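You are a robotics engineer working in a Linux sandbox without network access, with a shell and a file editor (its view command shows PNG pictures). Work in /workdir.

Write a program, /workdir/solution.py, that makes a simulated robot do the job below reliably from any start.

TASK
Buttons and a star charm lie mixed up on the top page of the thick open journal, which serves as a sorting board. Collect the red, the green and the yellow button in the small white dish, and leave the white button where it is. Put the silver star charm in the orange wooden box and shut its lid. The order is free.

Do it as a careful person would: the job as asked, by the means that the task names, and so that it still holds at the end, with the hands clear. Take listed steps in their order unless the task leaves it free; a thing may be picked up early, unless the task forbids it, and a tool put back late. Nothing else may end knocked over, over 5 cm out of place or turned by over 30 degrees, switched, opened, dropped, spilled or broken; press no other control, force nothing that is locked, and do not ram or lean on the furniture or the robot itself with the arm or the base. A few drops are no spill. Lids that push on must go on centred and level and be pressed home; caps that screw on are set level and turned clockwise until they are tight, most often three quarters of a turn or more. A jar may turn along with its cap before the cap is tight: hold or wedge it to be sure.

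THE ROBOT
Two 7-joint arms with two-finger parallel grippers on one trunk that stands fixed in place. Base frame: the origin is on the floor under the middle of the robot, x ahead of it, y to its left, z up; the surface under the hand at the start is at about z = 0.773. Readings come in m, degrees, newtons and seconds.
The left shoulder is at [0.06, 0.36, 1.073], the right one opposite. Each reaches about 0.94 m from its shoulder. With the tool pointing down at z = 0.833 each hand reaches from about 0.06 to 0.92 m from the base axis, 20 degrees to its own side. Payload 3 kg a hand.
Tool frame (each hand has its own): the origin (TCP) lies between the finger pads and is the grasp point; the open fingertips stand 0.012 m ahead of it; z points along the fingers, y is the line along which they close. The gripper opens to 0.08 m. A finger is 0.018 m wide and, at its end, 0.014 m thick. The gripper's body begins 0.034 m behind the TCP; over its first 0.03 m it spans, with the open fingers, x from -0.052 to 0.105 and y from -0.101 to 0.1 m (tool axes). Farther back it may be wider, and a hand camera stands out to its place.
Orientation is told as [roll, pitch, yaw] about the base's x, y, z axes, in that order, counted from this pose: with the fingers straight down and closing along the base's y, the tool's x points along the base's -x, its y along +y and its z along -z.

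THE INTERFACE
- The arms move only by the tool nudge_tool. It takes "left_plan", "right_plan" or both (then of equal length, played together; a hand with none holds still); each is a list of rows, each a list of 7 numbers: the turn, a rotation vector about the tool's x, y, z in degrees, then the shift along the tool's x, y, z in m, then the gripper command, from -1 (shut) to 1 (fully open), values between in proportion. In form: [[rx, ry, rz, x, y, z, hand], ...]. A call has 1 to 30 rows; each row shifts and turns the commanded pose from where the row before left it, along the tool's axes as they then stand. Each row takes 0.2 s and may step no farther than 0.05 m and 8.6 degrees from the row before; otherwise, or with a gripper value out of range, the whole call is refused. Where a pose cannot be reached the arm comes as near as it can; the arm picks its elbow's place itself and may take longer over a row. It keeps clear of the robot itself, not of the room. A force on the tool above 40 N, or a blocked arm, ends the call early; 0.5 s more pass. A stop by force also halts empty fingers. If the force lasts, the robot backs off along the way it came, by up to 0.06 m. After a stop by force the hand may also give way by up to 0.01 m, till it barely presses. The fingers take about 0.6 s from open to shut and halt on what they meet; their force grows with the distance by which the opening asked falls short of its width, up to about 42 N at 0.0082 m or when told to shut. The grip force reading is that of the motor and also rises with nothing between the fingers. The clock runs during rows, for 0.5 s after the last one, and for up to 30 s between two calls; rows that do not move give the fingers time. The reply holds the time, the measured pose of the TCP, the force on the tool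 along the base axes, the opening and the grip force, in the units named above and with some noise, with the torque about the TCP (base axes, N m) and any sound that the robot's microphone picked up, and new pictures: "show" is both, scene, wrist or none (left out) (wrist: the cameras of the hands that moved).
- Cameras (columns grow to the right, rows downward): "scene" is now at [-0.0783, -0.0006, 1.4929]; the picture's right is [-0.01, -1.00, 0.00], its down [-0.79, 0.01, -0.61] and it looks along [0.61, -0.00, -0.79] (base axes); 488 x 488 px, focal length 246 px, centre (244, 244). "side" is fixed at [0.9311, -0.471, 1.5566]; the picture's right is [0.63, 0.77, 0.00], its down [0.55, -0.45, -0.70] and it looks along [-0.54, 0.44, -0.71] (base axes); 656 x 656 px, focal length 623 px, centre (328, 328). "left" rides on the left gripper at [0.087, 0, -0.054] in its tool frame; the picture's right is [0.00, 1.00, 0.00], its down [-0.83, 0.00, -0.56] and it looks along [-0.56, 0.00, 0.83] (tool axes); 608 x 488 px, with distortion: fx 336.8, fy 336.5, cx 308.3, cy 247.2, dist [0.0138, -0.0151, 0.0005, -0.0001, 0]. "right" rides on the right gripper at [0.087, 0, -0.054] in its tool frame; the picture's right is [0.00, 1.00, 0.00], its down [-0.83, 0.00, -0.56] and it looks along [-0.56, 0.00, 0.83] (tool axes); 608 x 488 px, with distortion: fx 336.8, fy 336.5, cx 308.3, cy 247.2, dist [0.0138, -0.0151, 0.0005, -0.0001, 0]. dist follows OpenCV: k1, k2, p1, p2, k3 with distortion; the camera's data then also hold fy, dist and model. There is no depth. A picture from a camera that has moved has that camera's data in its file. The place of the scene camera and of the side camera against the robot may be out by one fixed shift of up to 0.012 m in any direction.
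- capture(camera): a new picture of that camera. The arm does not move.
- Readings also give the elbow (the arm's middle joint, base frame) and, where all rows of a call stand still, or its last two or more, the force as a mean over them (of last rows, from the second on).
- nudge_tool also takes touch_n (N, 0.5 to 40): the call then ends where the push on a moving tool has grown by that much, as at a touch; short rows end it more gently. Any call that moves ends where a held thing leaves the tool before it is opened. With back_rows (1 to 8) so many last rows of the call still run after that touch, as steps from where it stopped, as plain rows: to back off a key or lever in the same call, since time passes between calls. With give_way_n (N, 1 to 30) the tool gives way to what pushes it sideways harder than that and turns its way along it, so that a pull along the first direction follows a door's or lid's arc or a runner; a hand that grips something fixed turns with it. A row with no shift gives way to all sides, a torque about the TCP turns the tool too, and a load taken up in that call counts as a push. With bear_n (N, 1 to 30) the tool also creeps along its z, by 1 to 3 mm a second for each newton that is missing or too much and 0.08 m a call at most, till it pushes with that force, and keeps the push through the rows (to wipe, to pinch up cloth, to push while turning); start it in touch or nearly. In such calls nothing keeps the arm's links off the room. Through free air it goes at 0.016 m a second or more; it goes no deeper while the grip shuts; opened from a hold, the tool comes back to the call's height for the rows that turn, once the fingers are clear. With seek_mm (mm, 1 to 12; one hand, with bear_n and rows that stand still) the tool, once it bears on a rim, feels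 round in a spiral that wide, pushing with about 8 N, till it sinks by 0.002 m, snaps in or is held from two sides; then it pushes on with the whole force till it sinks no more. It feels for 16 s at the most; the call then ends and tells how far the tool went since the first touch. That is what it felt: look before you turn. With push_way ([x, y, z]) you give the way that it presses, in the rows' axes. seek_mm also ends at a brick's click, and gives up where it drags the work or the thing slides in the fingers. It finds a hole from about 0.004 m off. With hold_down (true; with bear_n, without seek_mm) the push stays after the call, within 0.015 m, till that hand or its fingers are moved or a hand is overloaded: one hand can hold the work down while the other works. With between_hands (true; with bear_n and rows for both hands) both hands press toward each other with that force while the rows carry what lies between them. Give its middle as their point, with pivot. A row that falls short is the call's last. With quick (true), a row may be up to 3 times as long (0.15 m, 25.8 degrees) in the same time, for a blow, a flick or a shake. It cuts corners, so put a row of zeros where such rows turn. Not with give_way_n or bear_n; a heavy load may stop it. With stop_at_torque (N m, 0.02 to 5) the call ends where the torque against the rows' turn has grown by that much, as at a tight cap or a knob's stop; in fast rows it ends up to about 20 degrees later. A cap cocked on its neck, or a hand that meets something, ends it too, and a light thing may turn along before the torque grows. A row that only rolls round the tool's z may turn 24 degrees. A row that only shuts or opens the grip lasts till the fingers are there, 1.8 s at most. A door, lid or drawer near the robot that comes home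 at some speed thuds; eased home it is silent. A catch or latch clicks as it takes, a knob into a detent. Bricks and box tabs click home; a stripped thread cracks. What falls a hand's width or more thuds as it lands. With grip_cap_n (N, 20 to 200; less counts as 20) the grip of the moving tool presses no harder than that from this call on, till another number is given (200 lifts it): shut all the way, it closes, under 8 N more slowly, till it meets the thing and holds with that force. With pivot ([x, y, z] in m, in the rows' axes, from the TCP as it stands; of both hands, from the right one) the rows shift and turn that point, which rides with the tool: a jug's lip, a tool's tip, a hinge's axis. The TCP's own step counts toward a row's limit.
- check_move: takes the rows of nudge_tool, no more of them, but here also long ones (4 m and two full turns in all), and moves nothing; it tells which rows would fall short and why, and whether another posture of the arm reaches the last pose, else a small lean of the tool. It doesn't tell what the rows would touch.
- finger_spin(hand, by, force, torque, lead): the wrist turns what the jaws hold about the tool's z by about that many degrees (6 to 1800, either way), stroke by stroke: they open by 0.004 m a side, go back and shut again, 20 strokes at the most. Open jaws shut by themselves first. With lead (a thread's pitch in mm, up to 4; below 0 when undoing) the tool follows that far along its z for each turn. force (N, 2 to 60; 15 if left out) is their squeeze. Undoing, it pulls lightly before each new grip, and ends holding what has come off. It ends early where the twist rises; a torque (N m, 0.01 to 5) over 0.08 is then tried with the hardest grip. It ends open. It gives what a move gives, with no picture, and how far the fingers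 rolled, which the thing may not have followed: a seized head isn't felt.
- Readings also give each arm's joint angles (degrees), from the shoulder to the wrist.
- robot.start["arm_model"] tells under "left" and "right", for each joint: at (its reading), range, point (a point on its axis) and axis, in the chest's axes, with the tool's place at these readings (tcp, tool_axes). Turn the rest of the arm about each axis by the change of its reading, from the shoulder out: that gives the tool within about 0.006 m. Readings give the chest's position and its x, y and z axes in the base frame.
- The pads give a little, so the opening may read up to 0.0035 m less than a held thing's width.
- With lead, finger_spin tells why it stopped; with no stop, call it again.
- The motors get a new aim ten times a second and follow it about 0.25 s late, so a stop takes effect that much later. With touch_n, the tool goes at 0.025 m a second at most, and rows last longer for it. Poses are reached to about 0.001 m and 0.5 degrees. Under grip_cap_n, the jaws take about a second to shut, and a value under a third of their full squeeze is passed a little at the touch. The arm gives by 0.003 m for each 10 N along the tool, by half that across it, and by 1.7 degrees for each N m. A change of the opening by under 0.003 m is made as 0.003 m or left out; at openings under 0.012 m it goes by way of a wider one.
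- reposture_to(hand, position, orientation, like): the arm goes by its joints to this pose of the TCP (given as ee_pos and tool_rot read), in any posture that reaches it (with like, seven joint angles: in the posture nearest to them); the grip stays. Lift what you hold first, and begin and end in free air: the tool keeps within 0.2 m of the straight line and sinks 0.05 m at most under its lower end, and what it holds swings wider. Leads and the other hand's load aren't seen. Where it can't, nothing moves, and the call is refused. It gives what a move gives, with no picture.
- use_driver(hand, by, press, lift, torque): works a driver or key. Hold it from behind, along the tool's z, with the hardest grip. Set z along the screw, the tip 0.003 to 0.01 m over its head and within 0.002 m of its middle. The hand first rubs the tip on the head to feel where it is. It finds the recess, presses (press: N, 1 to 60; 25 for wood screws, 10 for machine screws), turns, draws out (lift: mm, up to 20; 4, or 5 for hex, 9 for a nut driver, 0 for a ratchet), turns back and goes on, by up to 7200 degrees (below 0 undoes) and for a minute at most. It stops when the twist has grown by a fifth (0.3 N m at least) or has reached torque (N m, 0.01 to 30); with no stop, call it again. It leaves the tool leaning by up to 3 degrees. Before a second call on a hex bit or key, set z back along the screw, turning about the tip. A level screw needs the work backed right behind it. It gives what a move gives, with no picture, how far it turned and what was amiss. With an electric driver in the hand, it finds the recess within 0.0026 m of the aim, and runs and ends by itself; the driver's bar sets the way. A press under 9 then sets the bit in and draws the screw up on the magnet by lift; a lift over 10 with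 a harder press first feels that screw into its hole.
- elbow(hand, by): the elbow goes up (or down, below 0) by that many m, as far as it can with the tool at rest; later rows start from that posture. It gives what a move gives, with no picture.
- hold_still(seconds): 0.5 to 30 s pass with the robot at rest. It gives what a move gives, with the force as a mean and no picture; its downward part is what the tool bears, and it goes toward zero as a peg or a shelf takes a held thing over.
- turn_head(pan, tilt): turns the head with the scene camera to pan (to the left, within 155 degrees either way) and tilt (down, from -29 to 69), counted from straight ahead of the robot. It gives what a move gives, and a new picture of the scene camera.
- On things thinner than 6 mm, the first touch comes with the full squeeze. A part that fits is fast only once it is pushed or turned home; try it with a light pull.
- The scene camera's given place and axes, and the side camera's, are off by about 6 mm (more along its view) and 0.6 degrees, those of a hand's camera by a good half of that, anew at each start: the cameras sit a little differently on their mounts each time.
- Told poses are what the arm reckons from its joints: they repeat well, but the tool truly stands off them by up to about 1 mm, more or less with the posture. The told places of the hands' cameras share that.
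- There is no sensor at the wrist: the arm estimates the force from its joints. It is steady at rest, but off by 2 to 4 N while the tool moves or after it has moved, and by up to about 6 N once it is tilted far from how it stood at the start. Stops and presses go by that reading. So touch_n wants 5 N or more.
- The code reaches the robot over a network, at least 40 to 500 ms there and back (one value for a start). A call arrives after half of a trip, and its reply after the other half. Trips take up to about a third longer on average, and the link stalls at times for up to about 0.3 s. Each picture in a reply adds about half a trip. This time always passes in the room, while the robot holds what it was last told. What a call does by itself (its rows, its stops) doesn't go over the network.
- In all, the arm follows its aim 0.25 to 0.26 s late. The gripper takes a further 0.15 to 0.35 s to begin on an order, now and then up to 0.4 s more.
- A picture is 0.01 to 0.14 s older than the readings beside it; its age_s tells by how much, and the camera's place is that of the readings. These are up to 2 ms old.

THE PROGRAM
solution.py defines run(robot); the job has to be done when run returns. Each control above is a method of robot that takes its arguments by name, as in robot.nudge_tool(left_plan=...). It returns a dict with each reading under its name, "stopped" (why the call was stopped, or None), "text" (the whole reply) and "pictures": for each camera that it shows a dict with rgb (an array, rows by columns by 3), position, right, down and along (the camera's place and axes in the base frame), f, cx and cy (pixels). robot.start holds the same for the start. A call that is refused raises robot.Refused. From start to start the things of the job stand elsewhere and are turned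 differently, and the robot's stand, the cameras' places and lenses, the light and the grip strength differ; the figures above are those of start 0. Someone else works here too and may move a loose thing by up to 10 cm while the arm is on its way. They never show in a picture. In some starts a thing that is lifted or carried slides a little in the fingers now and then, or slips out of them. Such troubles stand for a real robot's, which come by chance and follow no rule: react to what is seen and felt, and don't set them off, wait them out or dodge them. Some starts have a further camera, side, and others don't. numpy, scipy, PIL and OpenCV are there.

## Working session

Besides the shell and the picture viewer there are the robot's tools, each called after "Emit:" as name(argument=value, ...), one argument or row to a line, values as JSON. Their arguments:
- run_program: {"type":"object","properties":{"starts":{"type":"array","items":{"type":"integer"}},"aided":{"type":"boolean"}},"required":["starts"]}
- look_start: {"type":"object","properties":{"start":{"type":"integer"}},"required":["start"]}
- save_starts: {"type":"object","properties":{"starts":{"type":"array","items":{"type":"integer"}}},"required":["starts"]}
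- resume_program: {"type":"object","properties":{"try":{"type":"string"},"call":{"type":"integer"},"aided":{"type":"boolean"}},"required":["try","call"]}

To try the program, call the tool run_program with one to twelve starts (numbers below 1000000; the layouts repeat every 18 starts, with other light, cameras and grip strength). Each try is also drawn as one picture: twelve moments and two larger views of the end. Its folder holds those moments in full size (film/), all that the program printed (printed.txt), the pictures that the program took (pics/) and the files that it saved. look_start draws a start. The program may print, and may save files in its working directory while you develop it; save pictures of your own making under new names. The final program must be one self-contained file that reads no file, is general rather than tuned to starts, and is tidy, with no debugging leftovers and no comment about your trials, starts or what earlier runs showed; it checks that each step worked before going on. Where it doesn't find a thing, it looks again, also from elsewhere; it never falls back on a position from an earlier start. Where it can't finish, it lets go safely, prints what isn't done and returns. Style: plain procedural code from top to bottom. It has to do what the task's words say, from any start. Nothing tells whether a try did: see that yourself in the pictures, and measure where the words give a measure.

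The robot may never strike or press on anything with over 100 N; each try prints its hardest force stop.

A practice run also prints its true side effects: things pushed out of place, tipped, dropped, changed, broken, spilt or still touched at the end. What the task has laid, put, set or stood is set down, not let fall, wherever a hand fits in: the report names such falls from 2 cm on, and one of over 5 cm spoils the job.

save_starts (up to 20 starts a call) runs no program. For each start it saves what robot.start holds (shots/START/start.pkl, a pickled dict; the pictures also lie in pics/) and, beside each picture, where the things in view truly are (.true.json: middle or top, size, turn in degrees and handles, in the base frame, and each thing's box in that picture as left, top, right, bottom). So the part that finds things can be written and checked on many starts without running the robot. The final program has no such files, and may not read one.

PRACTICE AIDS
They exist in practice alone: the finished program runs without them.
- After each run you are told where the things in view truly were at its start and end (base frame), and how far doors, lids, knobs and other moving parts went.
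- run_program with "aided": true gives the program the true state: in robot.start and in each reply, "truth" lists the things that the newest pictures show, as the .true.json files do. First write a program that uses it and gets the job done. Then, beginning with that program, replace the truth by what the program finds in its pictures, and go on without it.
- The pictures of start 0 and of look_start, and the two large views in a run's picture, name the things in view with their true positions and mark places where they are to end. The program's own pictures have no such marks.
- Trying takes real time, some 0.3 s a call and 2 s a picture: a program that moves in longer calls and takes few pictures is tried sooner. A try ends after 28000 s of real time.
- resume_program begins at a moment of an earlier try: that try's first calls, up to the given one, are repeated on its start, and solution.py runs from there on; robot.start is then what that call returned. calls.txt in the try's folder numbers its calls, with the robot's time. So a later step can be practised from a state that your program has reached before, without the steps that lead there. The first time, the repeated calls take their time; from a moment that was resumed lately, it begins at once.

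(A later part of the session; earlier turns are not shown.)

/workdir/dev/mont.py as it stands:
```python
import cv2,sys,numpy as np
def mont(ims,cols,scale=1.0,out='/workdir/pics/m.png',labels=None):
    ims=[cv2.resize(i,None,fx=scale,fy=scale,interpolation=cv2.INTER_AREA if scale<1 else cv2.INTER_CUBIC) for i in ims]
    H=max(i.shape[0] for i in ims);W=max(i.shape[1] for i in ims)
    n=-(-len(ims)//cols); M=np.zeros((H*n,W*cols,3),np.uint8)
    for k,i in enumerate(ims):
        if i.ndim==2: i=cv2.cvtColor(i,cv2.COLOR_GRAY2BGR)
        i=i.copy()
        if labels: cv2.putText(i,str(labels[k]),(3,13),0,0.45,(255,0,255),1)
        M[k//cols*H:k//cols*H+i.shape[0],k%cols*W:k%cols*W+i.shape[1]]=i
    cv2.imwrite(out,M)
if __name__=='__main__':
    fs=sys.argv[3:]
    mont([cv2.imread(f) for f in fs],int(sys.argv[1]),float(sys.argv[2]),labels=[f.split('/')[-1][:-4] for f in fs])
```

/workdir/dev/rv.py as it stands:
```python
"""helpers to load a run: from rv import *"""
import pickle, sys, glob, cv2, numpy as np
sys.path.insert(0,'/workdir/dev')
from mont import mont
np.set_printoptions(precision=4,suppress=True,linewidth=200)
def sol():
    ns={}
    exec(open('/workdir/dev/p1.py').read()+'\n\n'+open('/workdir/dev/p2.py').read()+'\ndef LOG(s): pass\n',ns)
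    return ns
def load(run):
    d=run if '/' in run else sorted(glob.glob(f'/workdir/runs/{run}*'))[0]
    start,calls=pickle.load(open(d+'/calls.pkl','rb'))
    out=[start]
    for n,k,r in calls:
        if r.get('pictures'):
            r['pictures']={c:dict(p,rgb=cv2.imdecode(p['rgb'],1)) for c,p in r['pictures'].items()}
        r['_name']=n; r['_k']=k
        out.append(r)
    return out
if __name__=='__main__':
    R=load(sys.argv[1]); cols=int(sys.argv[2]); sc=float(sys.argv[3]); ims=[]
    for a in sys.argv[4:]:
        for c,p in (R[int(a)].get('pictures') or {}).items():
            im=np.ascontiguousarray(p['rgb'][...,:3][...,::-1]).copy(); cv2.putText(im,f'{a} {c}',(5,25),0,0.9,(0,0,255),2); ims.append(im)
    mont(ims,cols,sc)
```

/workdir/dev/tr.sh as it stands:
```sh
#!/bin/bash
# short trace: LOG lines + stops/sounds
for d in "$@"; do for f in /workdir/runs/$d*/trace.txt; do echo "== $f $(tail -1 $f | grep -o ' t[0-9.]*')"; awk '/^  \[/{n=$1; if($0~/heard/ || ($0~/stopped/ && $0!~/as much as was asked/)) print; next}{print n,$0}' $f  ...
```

```bash
cd /workdir; for s in 1 2 10; do W=140 dev/tr.sh 010_start$s/ 2>/dev/null | head -0; awk '/^  \[/{n=$1; if($0~/heard/ || ($0~/stopped/ && $0!~/as much as was asked/)) print; next}{print n,$0}' runs/010_start$s/trace.txt | grep -v survey | sed -E 's/array//g; s/ +/ /g' | cut -c1-140 | awk '/spot red|spot dish/{exit}{print}' | grep -v 'search star None' | awk '/DROPPED/{f=1}f' ; echo; done
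```

```text
[14] DROPPED star at [0.5492 0.0243 0.89 ] f 0.22
[15] put star False at [0.2939 0.1594 0.8995]
[16] spot star [([0.3186, 0.141 , 0.7514, 2.1417])] [0.8, 0.02, 0.0]
[16] search star [0.3197 0.1434 0.76 2.1417]
[17] spot box [([ 0.2935, 0.1579, 0.7585, 227.7401, 110. ])] []
[18] spot box [([ 0.2932, 0.1579, 0.7604, 227.2198, 110. ])] []
[19] spot star [([0.3183, 0.143 , 0.756 , 3.0113])] [0.76, 0.0, 0.0]
[19] search star [0.3192 0.1439 0.76 3.0113]
[20] spot box [([ 0.2935, 0.158 , 0.7584, 227.7344, 110. ])] []
[21] spot box [([ 0.2931, 0.1579, 0.7604, 227.126 , 110. ]), ([ 0.293 , 0.1579, 0.7605, 227.1333, 110. ])] []
[22] spot star [([0.3179, 0.1421, 0.7526, 2.877 ])] [0.76, 0.0, 0.0]
[22] search star [0.3196 0.1438 0.76 2.877 ]
[23] spot box [([ 0.2934, 0.1581, 0.7607, 227.36 , 110. ])] []
[24] spot box [([ 0.2929, 0.1579, 0.7605, 227.1632, 110. ]), ([ 0.293 , 0.1579, 0.7605, 227.1725, 110. ])] []
[25] spot star [([0.3181, 0.1425, 0.7547, 2.7126])] [0.75, 0.0, 0.0]
[25] search star [0.3194 0.1438 0.76 2.7126]
[26] spot box [([ 0.2932, 0.1581, 0.7606, 227.2559, 110. ]), ([ 0.2934, 0.1581, 0.7583, 227.616 , 110. ])] []
[27] spot box [([ 0.2929, 0.1581, 0.7605, 227.2764, 110. ])] []
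[28] spot star [([0.3187, 0.143 , 0.7571, 2.5462])] [0.77, 0.06, 0.0]
[28] search star [0.3194 0.1436 0.76 2.5462]
[29] spot box [([ 0.2936, 0.1582, 0.7584, 227.5596, 110. ])] []
[30] spot box [([ 0.2929, 0.158 , 0.7604, 227.135 , 110. ])] []
[31] spot star [([0.3182, 0.1426, 0.7554, 2.5715])] [0.76, 0.02, 0.0]
[31] search star [0.3193 0.1436 0.76 2.5715]
[32] spot box [([ 0.2933, 0.1582, 0.7608, 227.2062, 110. ]), ([ 0.2933, 0.1582, 0.7608, 227.1951, 110. ])] []
[33] spot box [([ 0.293 , 0.1582, 0.7602, 227.1994, 110. ]), ([ 0.293 , 0.1582, 0.7602, 227.1996, 110. ])] []

[26] DROPPED star at [0.5499 0.0149 0.89 ] f 0.70
[27] put star False at [0.4992 0.0254 0.8999]
[28] spot star [([ 0.5897, -0.0174, 0.7829, 12.8739])] [0.82, 0.24, 0.1]
[28] search star [ 0.5897 -0.0174 0.7829 12.8739]
[31] grasp [ 6.3494 66.8739 0. ]
[33] spot star [([ 0.5939, -0.0116, 0.7622, 12.0044])] [0.72, 0.25, 0.13]
[33] grasp [ 7.5742 -5.9956 0. ]
[35] spot star [([ 0.591 , -0.0182, 0.775 , 12.9403])] [0.61, 0.27, 0.0]
[35] grasp [ 7.6077 -5.0597 0. ]
[36] spot star [([ 0.5924, -0.0182, 0.7726, 14.3794])] [0.54, 0.34, 0.0]
[36] pick star failed
 [38] nudge right n2 t105.3 [0.5931, -0.0151, 0.889] [0.1, -0.1, -5.0] w0.0361 ['heard: thud'] 
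[39] spot star [([ 0.5967, -0.0193, 0.7599, 11.7264])] [0.7, 0.39, 0.26]
[39] search star [ 0.5966 -0.0193 0.76 11.7264]
[42] grasp [ 4.2138 29.7264 0. ]
[44] spot star [] [0.08, 0.04, 0.0]
[44] pick star failed
[47] spot star [([ 0.5948, -0.0159, 0.7624, 13.9454])] [0.38, 0.18, 0.09]
[47] search star [ 0.5948 -0.0159 0.7624 13.9454]
[50] grasp [ 5.6372 -4.0546 -12. ]
[52] spot star [([ 0.5916, -0.018 , 0.7733, 13.1141])] [0.5, 0.3, 0.0]
[52] grasp [ 5.9983 -4.8859 -15. ]
[53] spot star [([ 0.5914, -0.0181, 0.7735, 12.7465])] [0.51, 0.1, 0.06]
[53] pick star failed
 [55] nudge right n2 t142.2 [0.5944, -0.0174, 0.8887] [-0.3, -14.6, -4.5] w0.0361 ['heard: thud'] 
[56] spot star [([ 0.5975, -0.0193, 0.7581, 12.2757])] [0.71, 0.24, 0.13]
[56] search star [ 0.5969 -0.0192 0.76 12.2757]
[59] grasp [ 6.2506 30.2757 -9. ]
[61] spot star [([ 0.59 , -0.0185, 0.7755, 13.8533])] [0.4, 0.16, 0.06]
[61] grasp [ 6.5612 31.8533 -9. ]
[62] spot star [] [0.1, 0.07, 0.04]
[62] pick star failed
[65] spot star [([ 0.6003, -0.0131, 0.7458, 12.8857])] [0.44, 0.2, 0.0]
[65] search star [ 0.5961 -0.0156 0.76 12.8857]
[68] grasp [ 6.8461 66.8857 -6. ]
[70] spot star [([ 0.591 , -0.0173, 0.7729, 12.9781])] [0.69, 0.19, 0.14]
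[70] grasp [ 6.2585 66.9781 0. ]
[71] spot star [([ 0.5917, -0.0159, 0.771 , 12.541 ])] [0.51, 0.12, 0.02]
[71] pick star failed

[14] DROPPED star at [0.4585 0.0104 0.89 ] f 0.83
[16] put star False at [0.4244 0.0263 0.9012]
[17] spot star [] [0.1, 0.0, 0.0]
[18] spot star [] [0.33, 0.15, 0.15]
[19] spot star [] [0.31, 0.23, 0.1]
[21] spot star [([ 0.425 , 0.0024, 0.7609, 18.0887])] [0.71, 0.12, 0.0]
[21] search star [ 0.425 0.0024 0.7609 18.0887]
[22] spot box [([ 0.4231, 0.0323, 0.7609, 170.649 , 110. ])] []
[23] spot box [([ 0.4232, 0.0327, 0.76 , 170.7731, 110. ])] []
[24] spot star [] [0.12, 0.0, 0.0]
[25] spot star [] [0.28, 0.12, 0.0]
[26] spot star [] [0.27, 0.22, 0.15]
[28] spot star [] [0.07, 0.0, 0.0]
[29] spot star [] [0.19, 0.11, 0.0]
[30] spot star [] [0.2, 0.14, 0.0]
[32] spot star [] [0.22, 0.08, 0.02]
[33] spot star [] [0.33, 0.15, 0.12]
[34] spot star [] [0.22, 0.14, 0.0]
[35] spot star [] [0.11, 0.08, 0.04]
[36] spot star [] [0.21, 0.1, 0.0]
[37] spot star [] [0.23, 0.14, 0.0]
[39] spot star [] [0.07, 0.04, 0.0]
[41] spot star [] [0.0, -0.11, -0.13]
[43] spot star [] [0.02, 0.01, 0.0]
[45] spot star [] [0.23, 0.18, 0.16]
[46] spot star [] [0.21, 0.18, 0.12]
[47] spot star [] [0.22, -0.11, -0.14]
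[48] spot star [] [0.33, 0.13, 0.0]
[50] spot star [] [0.17, 0.03, 0.02]
[51] spot star [] [0.33, 0.21, 0.13]
[53] spot star [] [0.32, 0.24, 0.23]
[54] spot star [] [0.25, 0.18, 0.14]
[56] spot star [] [0.01, 0.0, 0.0]
[58] spot star [] [0.01, 0.0, 0.0]
[60] spot star [] [0.0, 0.0, 0.0]
[62] spot star [] [0.27, 0.14, 0.07]
[64] spot star [] [0.0, 0.0, 0.0]
[66] spot star [] [0.24, 0.21, 0.18]
[67] spot star [] [0.2, 0.2, 0.1]
[68] spot star [] [0.26, 0.21, 0.16]
[69] spot star [] [0.24, 0.15, 0.07]
```

```bash
cd /workdir; python3 - <<'E'
import sys; sys.path.insert(0,'dev')
from rv import *
ims=[];L=[]
for run,ids in (('runs/010_start1',(16,17,19)),('runs/010_start10',(21,22,17)),('runs/010_start2',(28,35,36,44,62,71))):
    R=load(run)
    for i in ids:
        p=list(R[i]['pictures'].values())[0]; ims.append(np.ascontiguousarray(p['rgb'][...,::-1])); L.append(f'{run[-7:]} {i}')
mont(ims,3,0.75,labels=L)
E
sed -n '/DROPPED star/,/spot red/p' runs/010_start2/trace.txt | grep '^  \[' | sed -n 8,14p | cut -c1-200; grep -n -B1 -A1 heard runs/010_start2/trace.txt | head -12 | cut -c1-150
```

```text
  [34] nudge right n11 t95.5 [0.5942, -0.0116, 0.89] [0.2, -0.1, -6.3] w0.0361   
  [35] nudge right n11 t98.3 [0.5942, -0.0117, 0.849] [-0.1, -0.1, -5.8] w0.0361 PIC  
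  [36] nudge right n9 t102.0 [0.5923, -0.014, 0.8322] [0.3, -0.1, -4.9] w0.0363 PIC  stopped in row 7 (right hand): the force on the tool changed by as much as was asked; the 
  [37] nudge right n1 t104.3 [0.5925, -0.0144, 0.8325] [0.3, -0.1, -4.9] w0.0363   
  [38] nudge right n2 t105.3 [0.5931, -0.0151, 0.889] [0.1, -0.1, -5.0] w0.0361  ['heard: thud'] 
  [39] nudge right n5 t107.0 [0.5923, -0.0182, 0.98] [-0.2, 0.3, -5.0] w0.0361 PIC  
  [40] nudge right n3 t111.0 [0.5568, -0.0155, 0.9799] [0.2, -0.3, -5.0] w0.0361 PIC  
67-  [37] nudge right n1 t104.3 [0.5925, -0.0144, 0.8325] [0.3, -0.1, -4.9] w0.0363   
68:  [38] nudge right n2 t105.3 [0.5931, -0.0151, 0.889] [0.1, -0.1, -5.0] w0.0361  ['heard: thud'] 
69-  [39] nudge right n5 t107.0 [0.5923, -0.0182, 0.98] [-0.2, 0.3, -5.0] w0.0361 PIC  
--
96-  [54] nudge right n1 t141.1 [0.5936, -0.0169, 0.8321] [-0.1, -14.7, -4.6] w0.0363   
97:  [55] nudge right n2 t142.2 [0.5944, -0.0174, 0.8887] [-0.3, -14.6, -4.5] w0.0361  ['heard: thud'] 
98-  [56] nudge right n6 t144.0 [0.5906, -0.0176, 0.9806] [0.3, -0.1, -4.5] w0.0361 PIC  
--
169-grip 0.0205
170:  [96] nudge right n10 t224.8 [0.4451, -0.2246, 0.8905] [-0.3, -0.1, 31.0] w0.0 PIC ['heard: thud'] stopped in row 10 (right hand): the held thing
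171-put red False at [ 0.4451 -0.2246  0.8905]
--
```

View /workdir/pics/m.png

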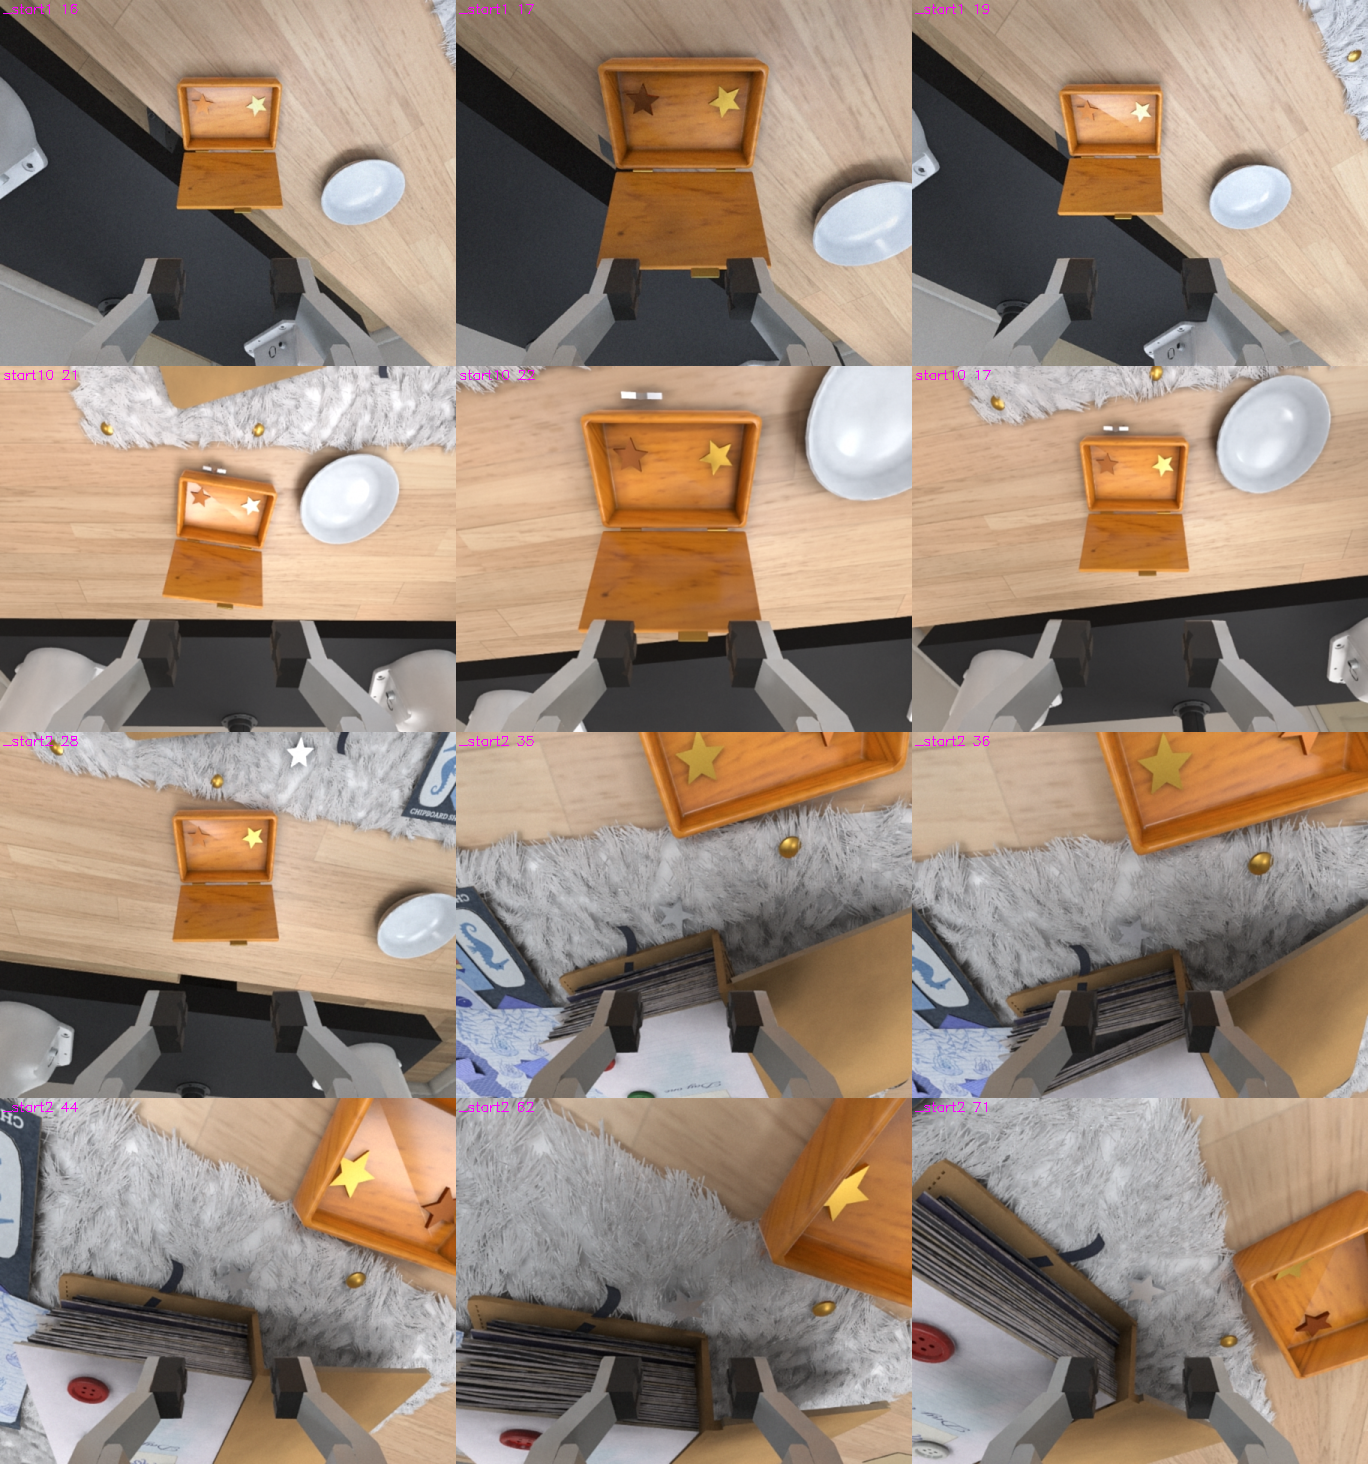

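```bash
cd /workdir; sed '/DROPPED star/q' runs/010_start2/trace.txt | grep -v survey | sed -E 's/array//g; s/ +/ /g' | cut -c1-130 | tail -32; grep -c . runs/010_start5/trace.txt; grep -h -E 'held thing' runs/0*/trace.txt | cut -c1-110; grep -l 'held thing' runs/0*/trace.txt
```

```text
 [9] nudge right n4 t36.3 [0.6637, -0.0102, 0.8997] [0.0, -0.3, 146.5] w0.0363 PIC 
spot star [([ 0.6628, -0.008 , 0.8132, 53.7213])] [0.58, 0.33, 0.0]
grasp [ 0.8207 107.7213 0. ]
 [10] nudge right n6 t40.4 [0.6629, -0.008, 0.89] [-0.1, 0.0, 107.6] w0.0363 
 [11] nudge right n9 t42.9 [0.6627, -0.0079, 0.8546] [-0.1, 0.0, 107.8] w0.0363 PIC 
spot star [] [0.14, 0.09, 0.05]
pick star failed
 [12] nudge right n1 t45.4 [0.6627, -0.008, 0.8547] [-0.1, 0.0, 107.8] w0.0363 
 [13] nudge right n1 t46.2 [0.6626, -0.0082, 0.8901] [-0.1, 0.0, 107.8] w0.0363 
 [14] nudge right n5 t47.8 [0.6619, -0.0078, 0.9804] [-0.1, 0.0, 107.8] w0.0363 PIC 
spot star [([ 0.6679, -0.0073, 0.8122, 53.7908])] [0.84, 0.21, 0.0]
search star [ 0.6679 -0.0073 0.8122 53.7908]
grasp [ 0.7572 143.7908 0. ]
 [15] nudge right n7 t52.5 [0.668, -0.0068, 0.8995] [0.2, 0.0, 143.8] w0.0363 PIC 
spot star [([ 0.6624, -0.0075, 0.8122, 53.6418])] [0.54, 0.13, 0.03]
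grasp [ 0.7684 143.6418 0. ]
 [16] nudge right n12 t57.9 [0.662, -0.0078, 0.8542] [0.2, 0.0, 143.7] w0.0363 PIC 
spot star [([ 0.6694, -0.0126, 0.8242, 54.0607])] [0.64, 0.2, 0.07]
 [17] nudge right n3 t60.6 [0.6703, -0.0129, 0.8462] [-0.2, -0.3, 144.3] w0.0363 
 [18] nudge right n10 t62.6 [0.6697, -0.0123, 0.834] [0.0, 0.2, 143.7] w0.0363 PIC stopped in row 7 (right hand): the force on the
touch star rise -2.2 seen True off 2.3 0.4 yaw 144 pitch 0 pose [ 0.6676 -0.0113 0.822 53.7011]
 [19] nudge right n1 t63.6 [0.6695, -0.0125, 0.842] [0.0, 0.2, 144.3] w0.0363 
 [20] nudge right n1 t64.4 [0.6684, -0.011, 0.8446] [0.2, -0.2, 144.2] w0.0363 
 [21] nudge right n10 t66.3 [0.6669, -0.0105, 0.8343] [-0.2, -0.1, 143.8] w0.0363 PIC stopped in row 6 (right hand): the force on 
touch star rise 0.3 seen False off -1.4 0.2 yaw 144 pitch 0 pose [ 0.6679 -0.0115 0.8223 53.7011]
 [22] nudge right n1 t67.7 [0.6672, -0.0109, 0.8344] [-0.2, -0.1, 143.8] w0.0205 
 [23] nudge right n3 t68.9 [0.667, -0.0108, 0.8584] [0.2, 0.1, 144.4] w0.0205 
grip 0.0205
 [24] nudge right n4 t70.3 [0.561, 0.0118, 0.8907] [-0.1, 0.2, 144.2] w0.0 stopped in row 4 (right hand): the held thing left the 
 [25] nudge right n1 t71.6 [0.5611, 0.0122, 0.8908] [-0.1, 0.1, 144.2] w0.0299 
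 [26] nudge right n1 t72.8 [0.5612, 0.0122, 0.8908] [-0.1, 0.1, 144.2] w0.0 
DROPPED star at [0.5499 0.0149 0.89 ] f 0.70
255
  [67] nudge right n12 t155.5 [0.511, -0.1867, 0.8584] [-0.2, 0.1, 144.1] w0.0 PIC  stopped in row 9 (right ha
  [55] nudge left n14 t123.8 [0.4175, -0.143, 0.8572] [-0.2, 0.0, 51.2] w0.0 PIC  stopped in row 10 (left hand
  [24] nudge right n4 t70.3 [0.561, 0.0118, 0.8907] [-0.1, 0.2, 144.2] w0.0   stopped in row 4 (right hand): t
  [96] nudge right n10 t224.8 [0.4451, -0.2246, 0.8905] [-0.3, -0.1, 31.0] w0.0 PIC ['heard: thud'] stopped in
runs/006_start2/trace.txt
runs/008_start13/trace.txt
runs/010_start2/trace.txt
```

```bash
cd /workdir; cat > dev/gl.py <<'E'
# stars in the box: score, saturation, value for silver and decoys in recorded views
from rv import *
import re
S=sol()
for d in sorted(glob.glob('/workdir/runs/00[6-9]*'))+sorted(glob.glob('/workdir/runs/010*')):
    R=load(d); T=open(d+'/trace.txt').read().split('\n'); n=0; ids=[]; box=None; on=False
    arms={h:S['describe_arm'](R[0],h) for h in ('left','right')}
    for l in T:
        m=re.match(r'  \[(\d+)\]',l)
        if m:
            n=int(m[1])
            if on and 'PIC' in l: ids.append(n)
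        if l.startswith('put star'): on=True
        if l.startswith('lid box') or l.startswith('spot red'): break
    out=[]
    for i in ids[:3]:
        h=list(R[i]['pictures'])[0]; v=S['hand_view'](R[i],h,arms[h]['error'],arms[h]['gains'])
        S['DEBUG']=[]; S['star_candidates'](v); D=S['DEBUG']
        o=[]
        for pose,sc,sat,un,pr in D:
            if sc>.35:
                val=np.median(S['sample'](v['hsv'],S['project'](v,S['disc'](pose[:3]+[0,0,.003],.0045)))[:,2])
                o.append(f'{sc:.2f}/s{sat:.2f}/v{val:.2f}')
        out.append(' '.join(o))
    print(d[-12:],' | '.join(out),flush=True)
E
cd dev; python3 gl.py
```

```text
s/006_start1 0.85/s0.63/v0.83 0.73/s0.76/v0.30 0.60/s0.03/v0.52 | 0.93/s0.41/v0.90 0.85/s0.03/v0.90 0.68/s0.69/v0.59
s/006_start2 0.86/s0.65/v0.91 0.79/s0.69/v0.54 0.76/s0.02/v0.71 | 0.76/s0.70/v0.70 0.81/s0.03/v0.76 0.47/s0.71/v0.63
s/006_start3 0.86/s0.02/v0.73 0.66/s0.70/v0.76 0.85/s0.68/v0.88 | 0.85/s0.07/v0.95 0.76/s0.65/v0.82 0.73/s0.60/v0.88
s/006_start4 0.72/s0.06/v0.73 0.82/s0.64/v0.84 0.73/s0.62/v0.87 | 0.79/s0.03/v0.65 0.82/s0.68/v0.66 0.49/s0.69/v0.54
/007_start10 0.91/s0.55/v0.98 0.81/s0.01/v0.79 0.56/s0.70/v0.60 | 0.82/s0.04/v0.70 0.64/s0.74/v0.55 0.83/s0.68/v0.76
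s/007_start5 0.82/s0.01/v0.73 0.81/s0.72/v0.47 0.89/s0.67/v0.92 | 0.88/s0.00/v1.00 0.69/s0.61/v0.97 0.80/s0.59/v0.99
s/007_start6 0.91/s0.62/v0.83 0.80/s0.08/v0.72 0.79/s0.62/v0.84 | 0.89/s0.67/v0.83 0.87/s0.04/v0.64 0.78/s0.74/v0.46
s/007_start7 0.89/s0.67/v0.81 0.85/s0.01/v0.67 0.65/s0.70/v0.51 | 0.93/s0.49/v0.97 0.83/s0.04/v0.96 0.54/s0.65/v0.78
s/007_start8 0.82/s0.01/v0.82 0.72/s0.67/v0.82 0.42/s0.68/v0.72 | 0.86/s0.01/v0.94 0.93/s0.52/v1.03 0.71/s0.70/v0.63
s/007_start9 0.82/s0.03/v0.56 0.80/s0.72/v0.48 0.67/s0.69/v0.67 | 0.88/s0.07/v1.02 0.94/s0.31/v0.98 0.69/s0.65/v0.75
08_start1018 0.87/s0.55/v1.00 0.82/s0.02/v0.88 0.60/s0.70/v0.63 | 0.81/s0.04/v0.83 0.65/s0.73/v0.66 0.68/s0.68/v0.88
/008_start11 0.85/s0.07/v0.89 0.90/s0.63/v0.93 0.55/s0.66/v0.67 | 0.85/s0.03/v0.66 0.67/s0.69/v0.48 0.62/s0.70/v0.65
/008_start12 0.80/s0.02/v0.78 0.89/s0.68/v0.93 0.65/s0.72/v0.51 | 0.95/s0.43/v0.99 0.87/s0.02/v1.01 0.55/s0.64/v0.87
/008_start13 0.80/s0.05/v0.75 0.72/s0.65/v0.77 0.65/s0.69/v0.64 | 0.89/s0.25/v0.95 0.84/s0.02/v0.96 0.64/s0.63/v0.85
/008_start14 0.89/s0.01/v0.78 0.56/s0.68/v0.75 0.67/s0.68/v0.80 | 0.75/s0.01/v0.74 0.67/s0.67/v0.70 0.57/s0.70/v0.71
/008_start15 0.89/s0.50/v0.97 0.86/s0.05/v0.90 0.53/s0.68/v0.70 | 0.78/s0.04/v1.02 0.53/s0.40/v1.01 0.67/s0.54/v0.97
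/008_start16 0.88/s0.56/v0.89 0.80/s0.05/v0.71 0.54/s0.69/v0.57 | 0.83/s0.05/v1.03 0.70/s0.59/v0.94 0.58/s0.44/v0.98
/008_start17 0.90/s0.61/v0.92 0.85/s0.09/v0.98 0.66/s0.65/v0.77 | 0.86/s0.03/v0.67 0.56/s0.70/v0.51 0.64/s0.71/v0.66
08_start2019 0.82/s0.02/v0.66 0.70/s0.70/v0.70 0.78/s0.69/v0.78 | 0.91/s0.65/v0.85 0.81/s0.02/v0.69 0.71/s0.74/v0.47
08_start3020 0.85/s0.01/v0.70 0.66/s0.70/v0.68 0.55/s0.69/v0.70 | 0.82/s0.04/v0.92 0.95/s0.48/v0.95 0.72/s0.70/v0.59
s/009_start0 0.69/s0.07/v0.84 | 0.54/s0.06/v0.79 | 0.69/s0.06/v0.93
s/010_start1 0.80/s0.24/v0.97 0.43/s0.60/v0.92 | 0.87/s0.63/v0.86 0.75/s0.75/v0.32 | 0.82/s0.53/v0.94 0.69/s0.69/v0.50
/010_start10 0.79/s0.37/v1.00 0.67/s0.68/v0.73 | 0.63/s0.68/v0.78 | 
s/010_start2 0.82/s0.02/v1.01 0.79/s0.41/v1.01 0.45/s0.65/v0.83 | 0.70/s0.52/v1.01 0.68/s0.02/v1.01 0.35/s0.68/v0.62 | 0.76/s0.02/v1.01 0.72/s0.65/v0.99 0.46/s0.72/v0.54
s/010_start5 0.80/s0.65/v0.90 0.63/s0.71/v0.56 0.45/s0.01/v0.58 | 0.78/s0.01/v0.87 0.44/s0.75/v0.58 | 0.78/s0.01/v0.83
```

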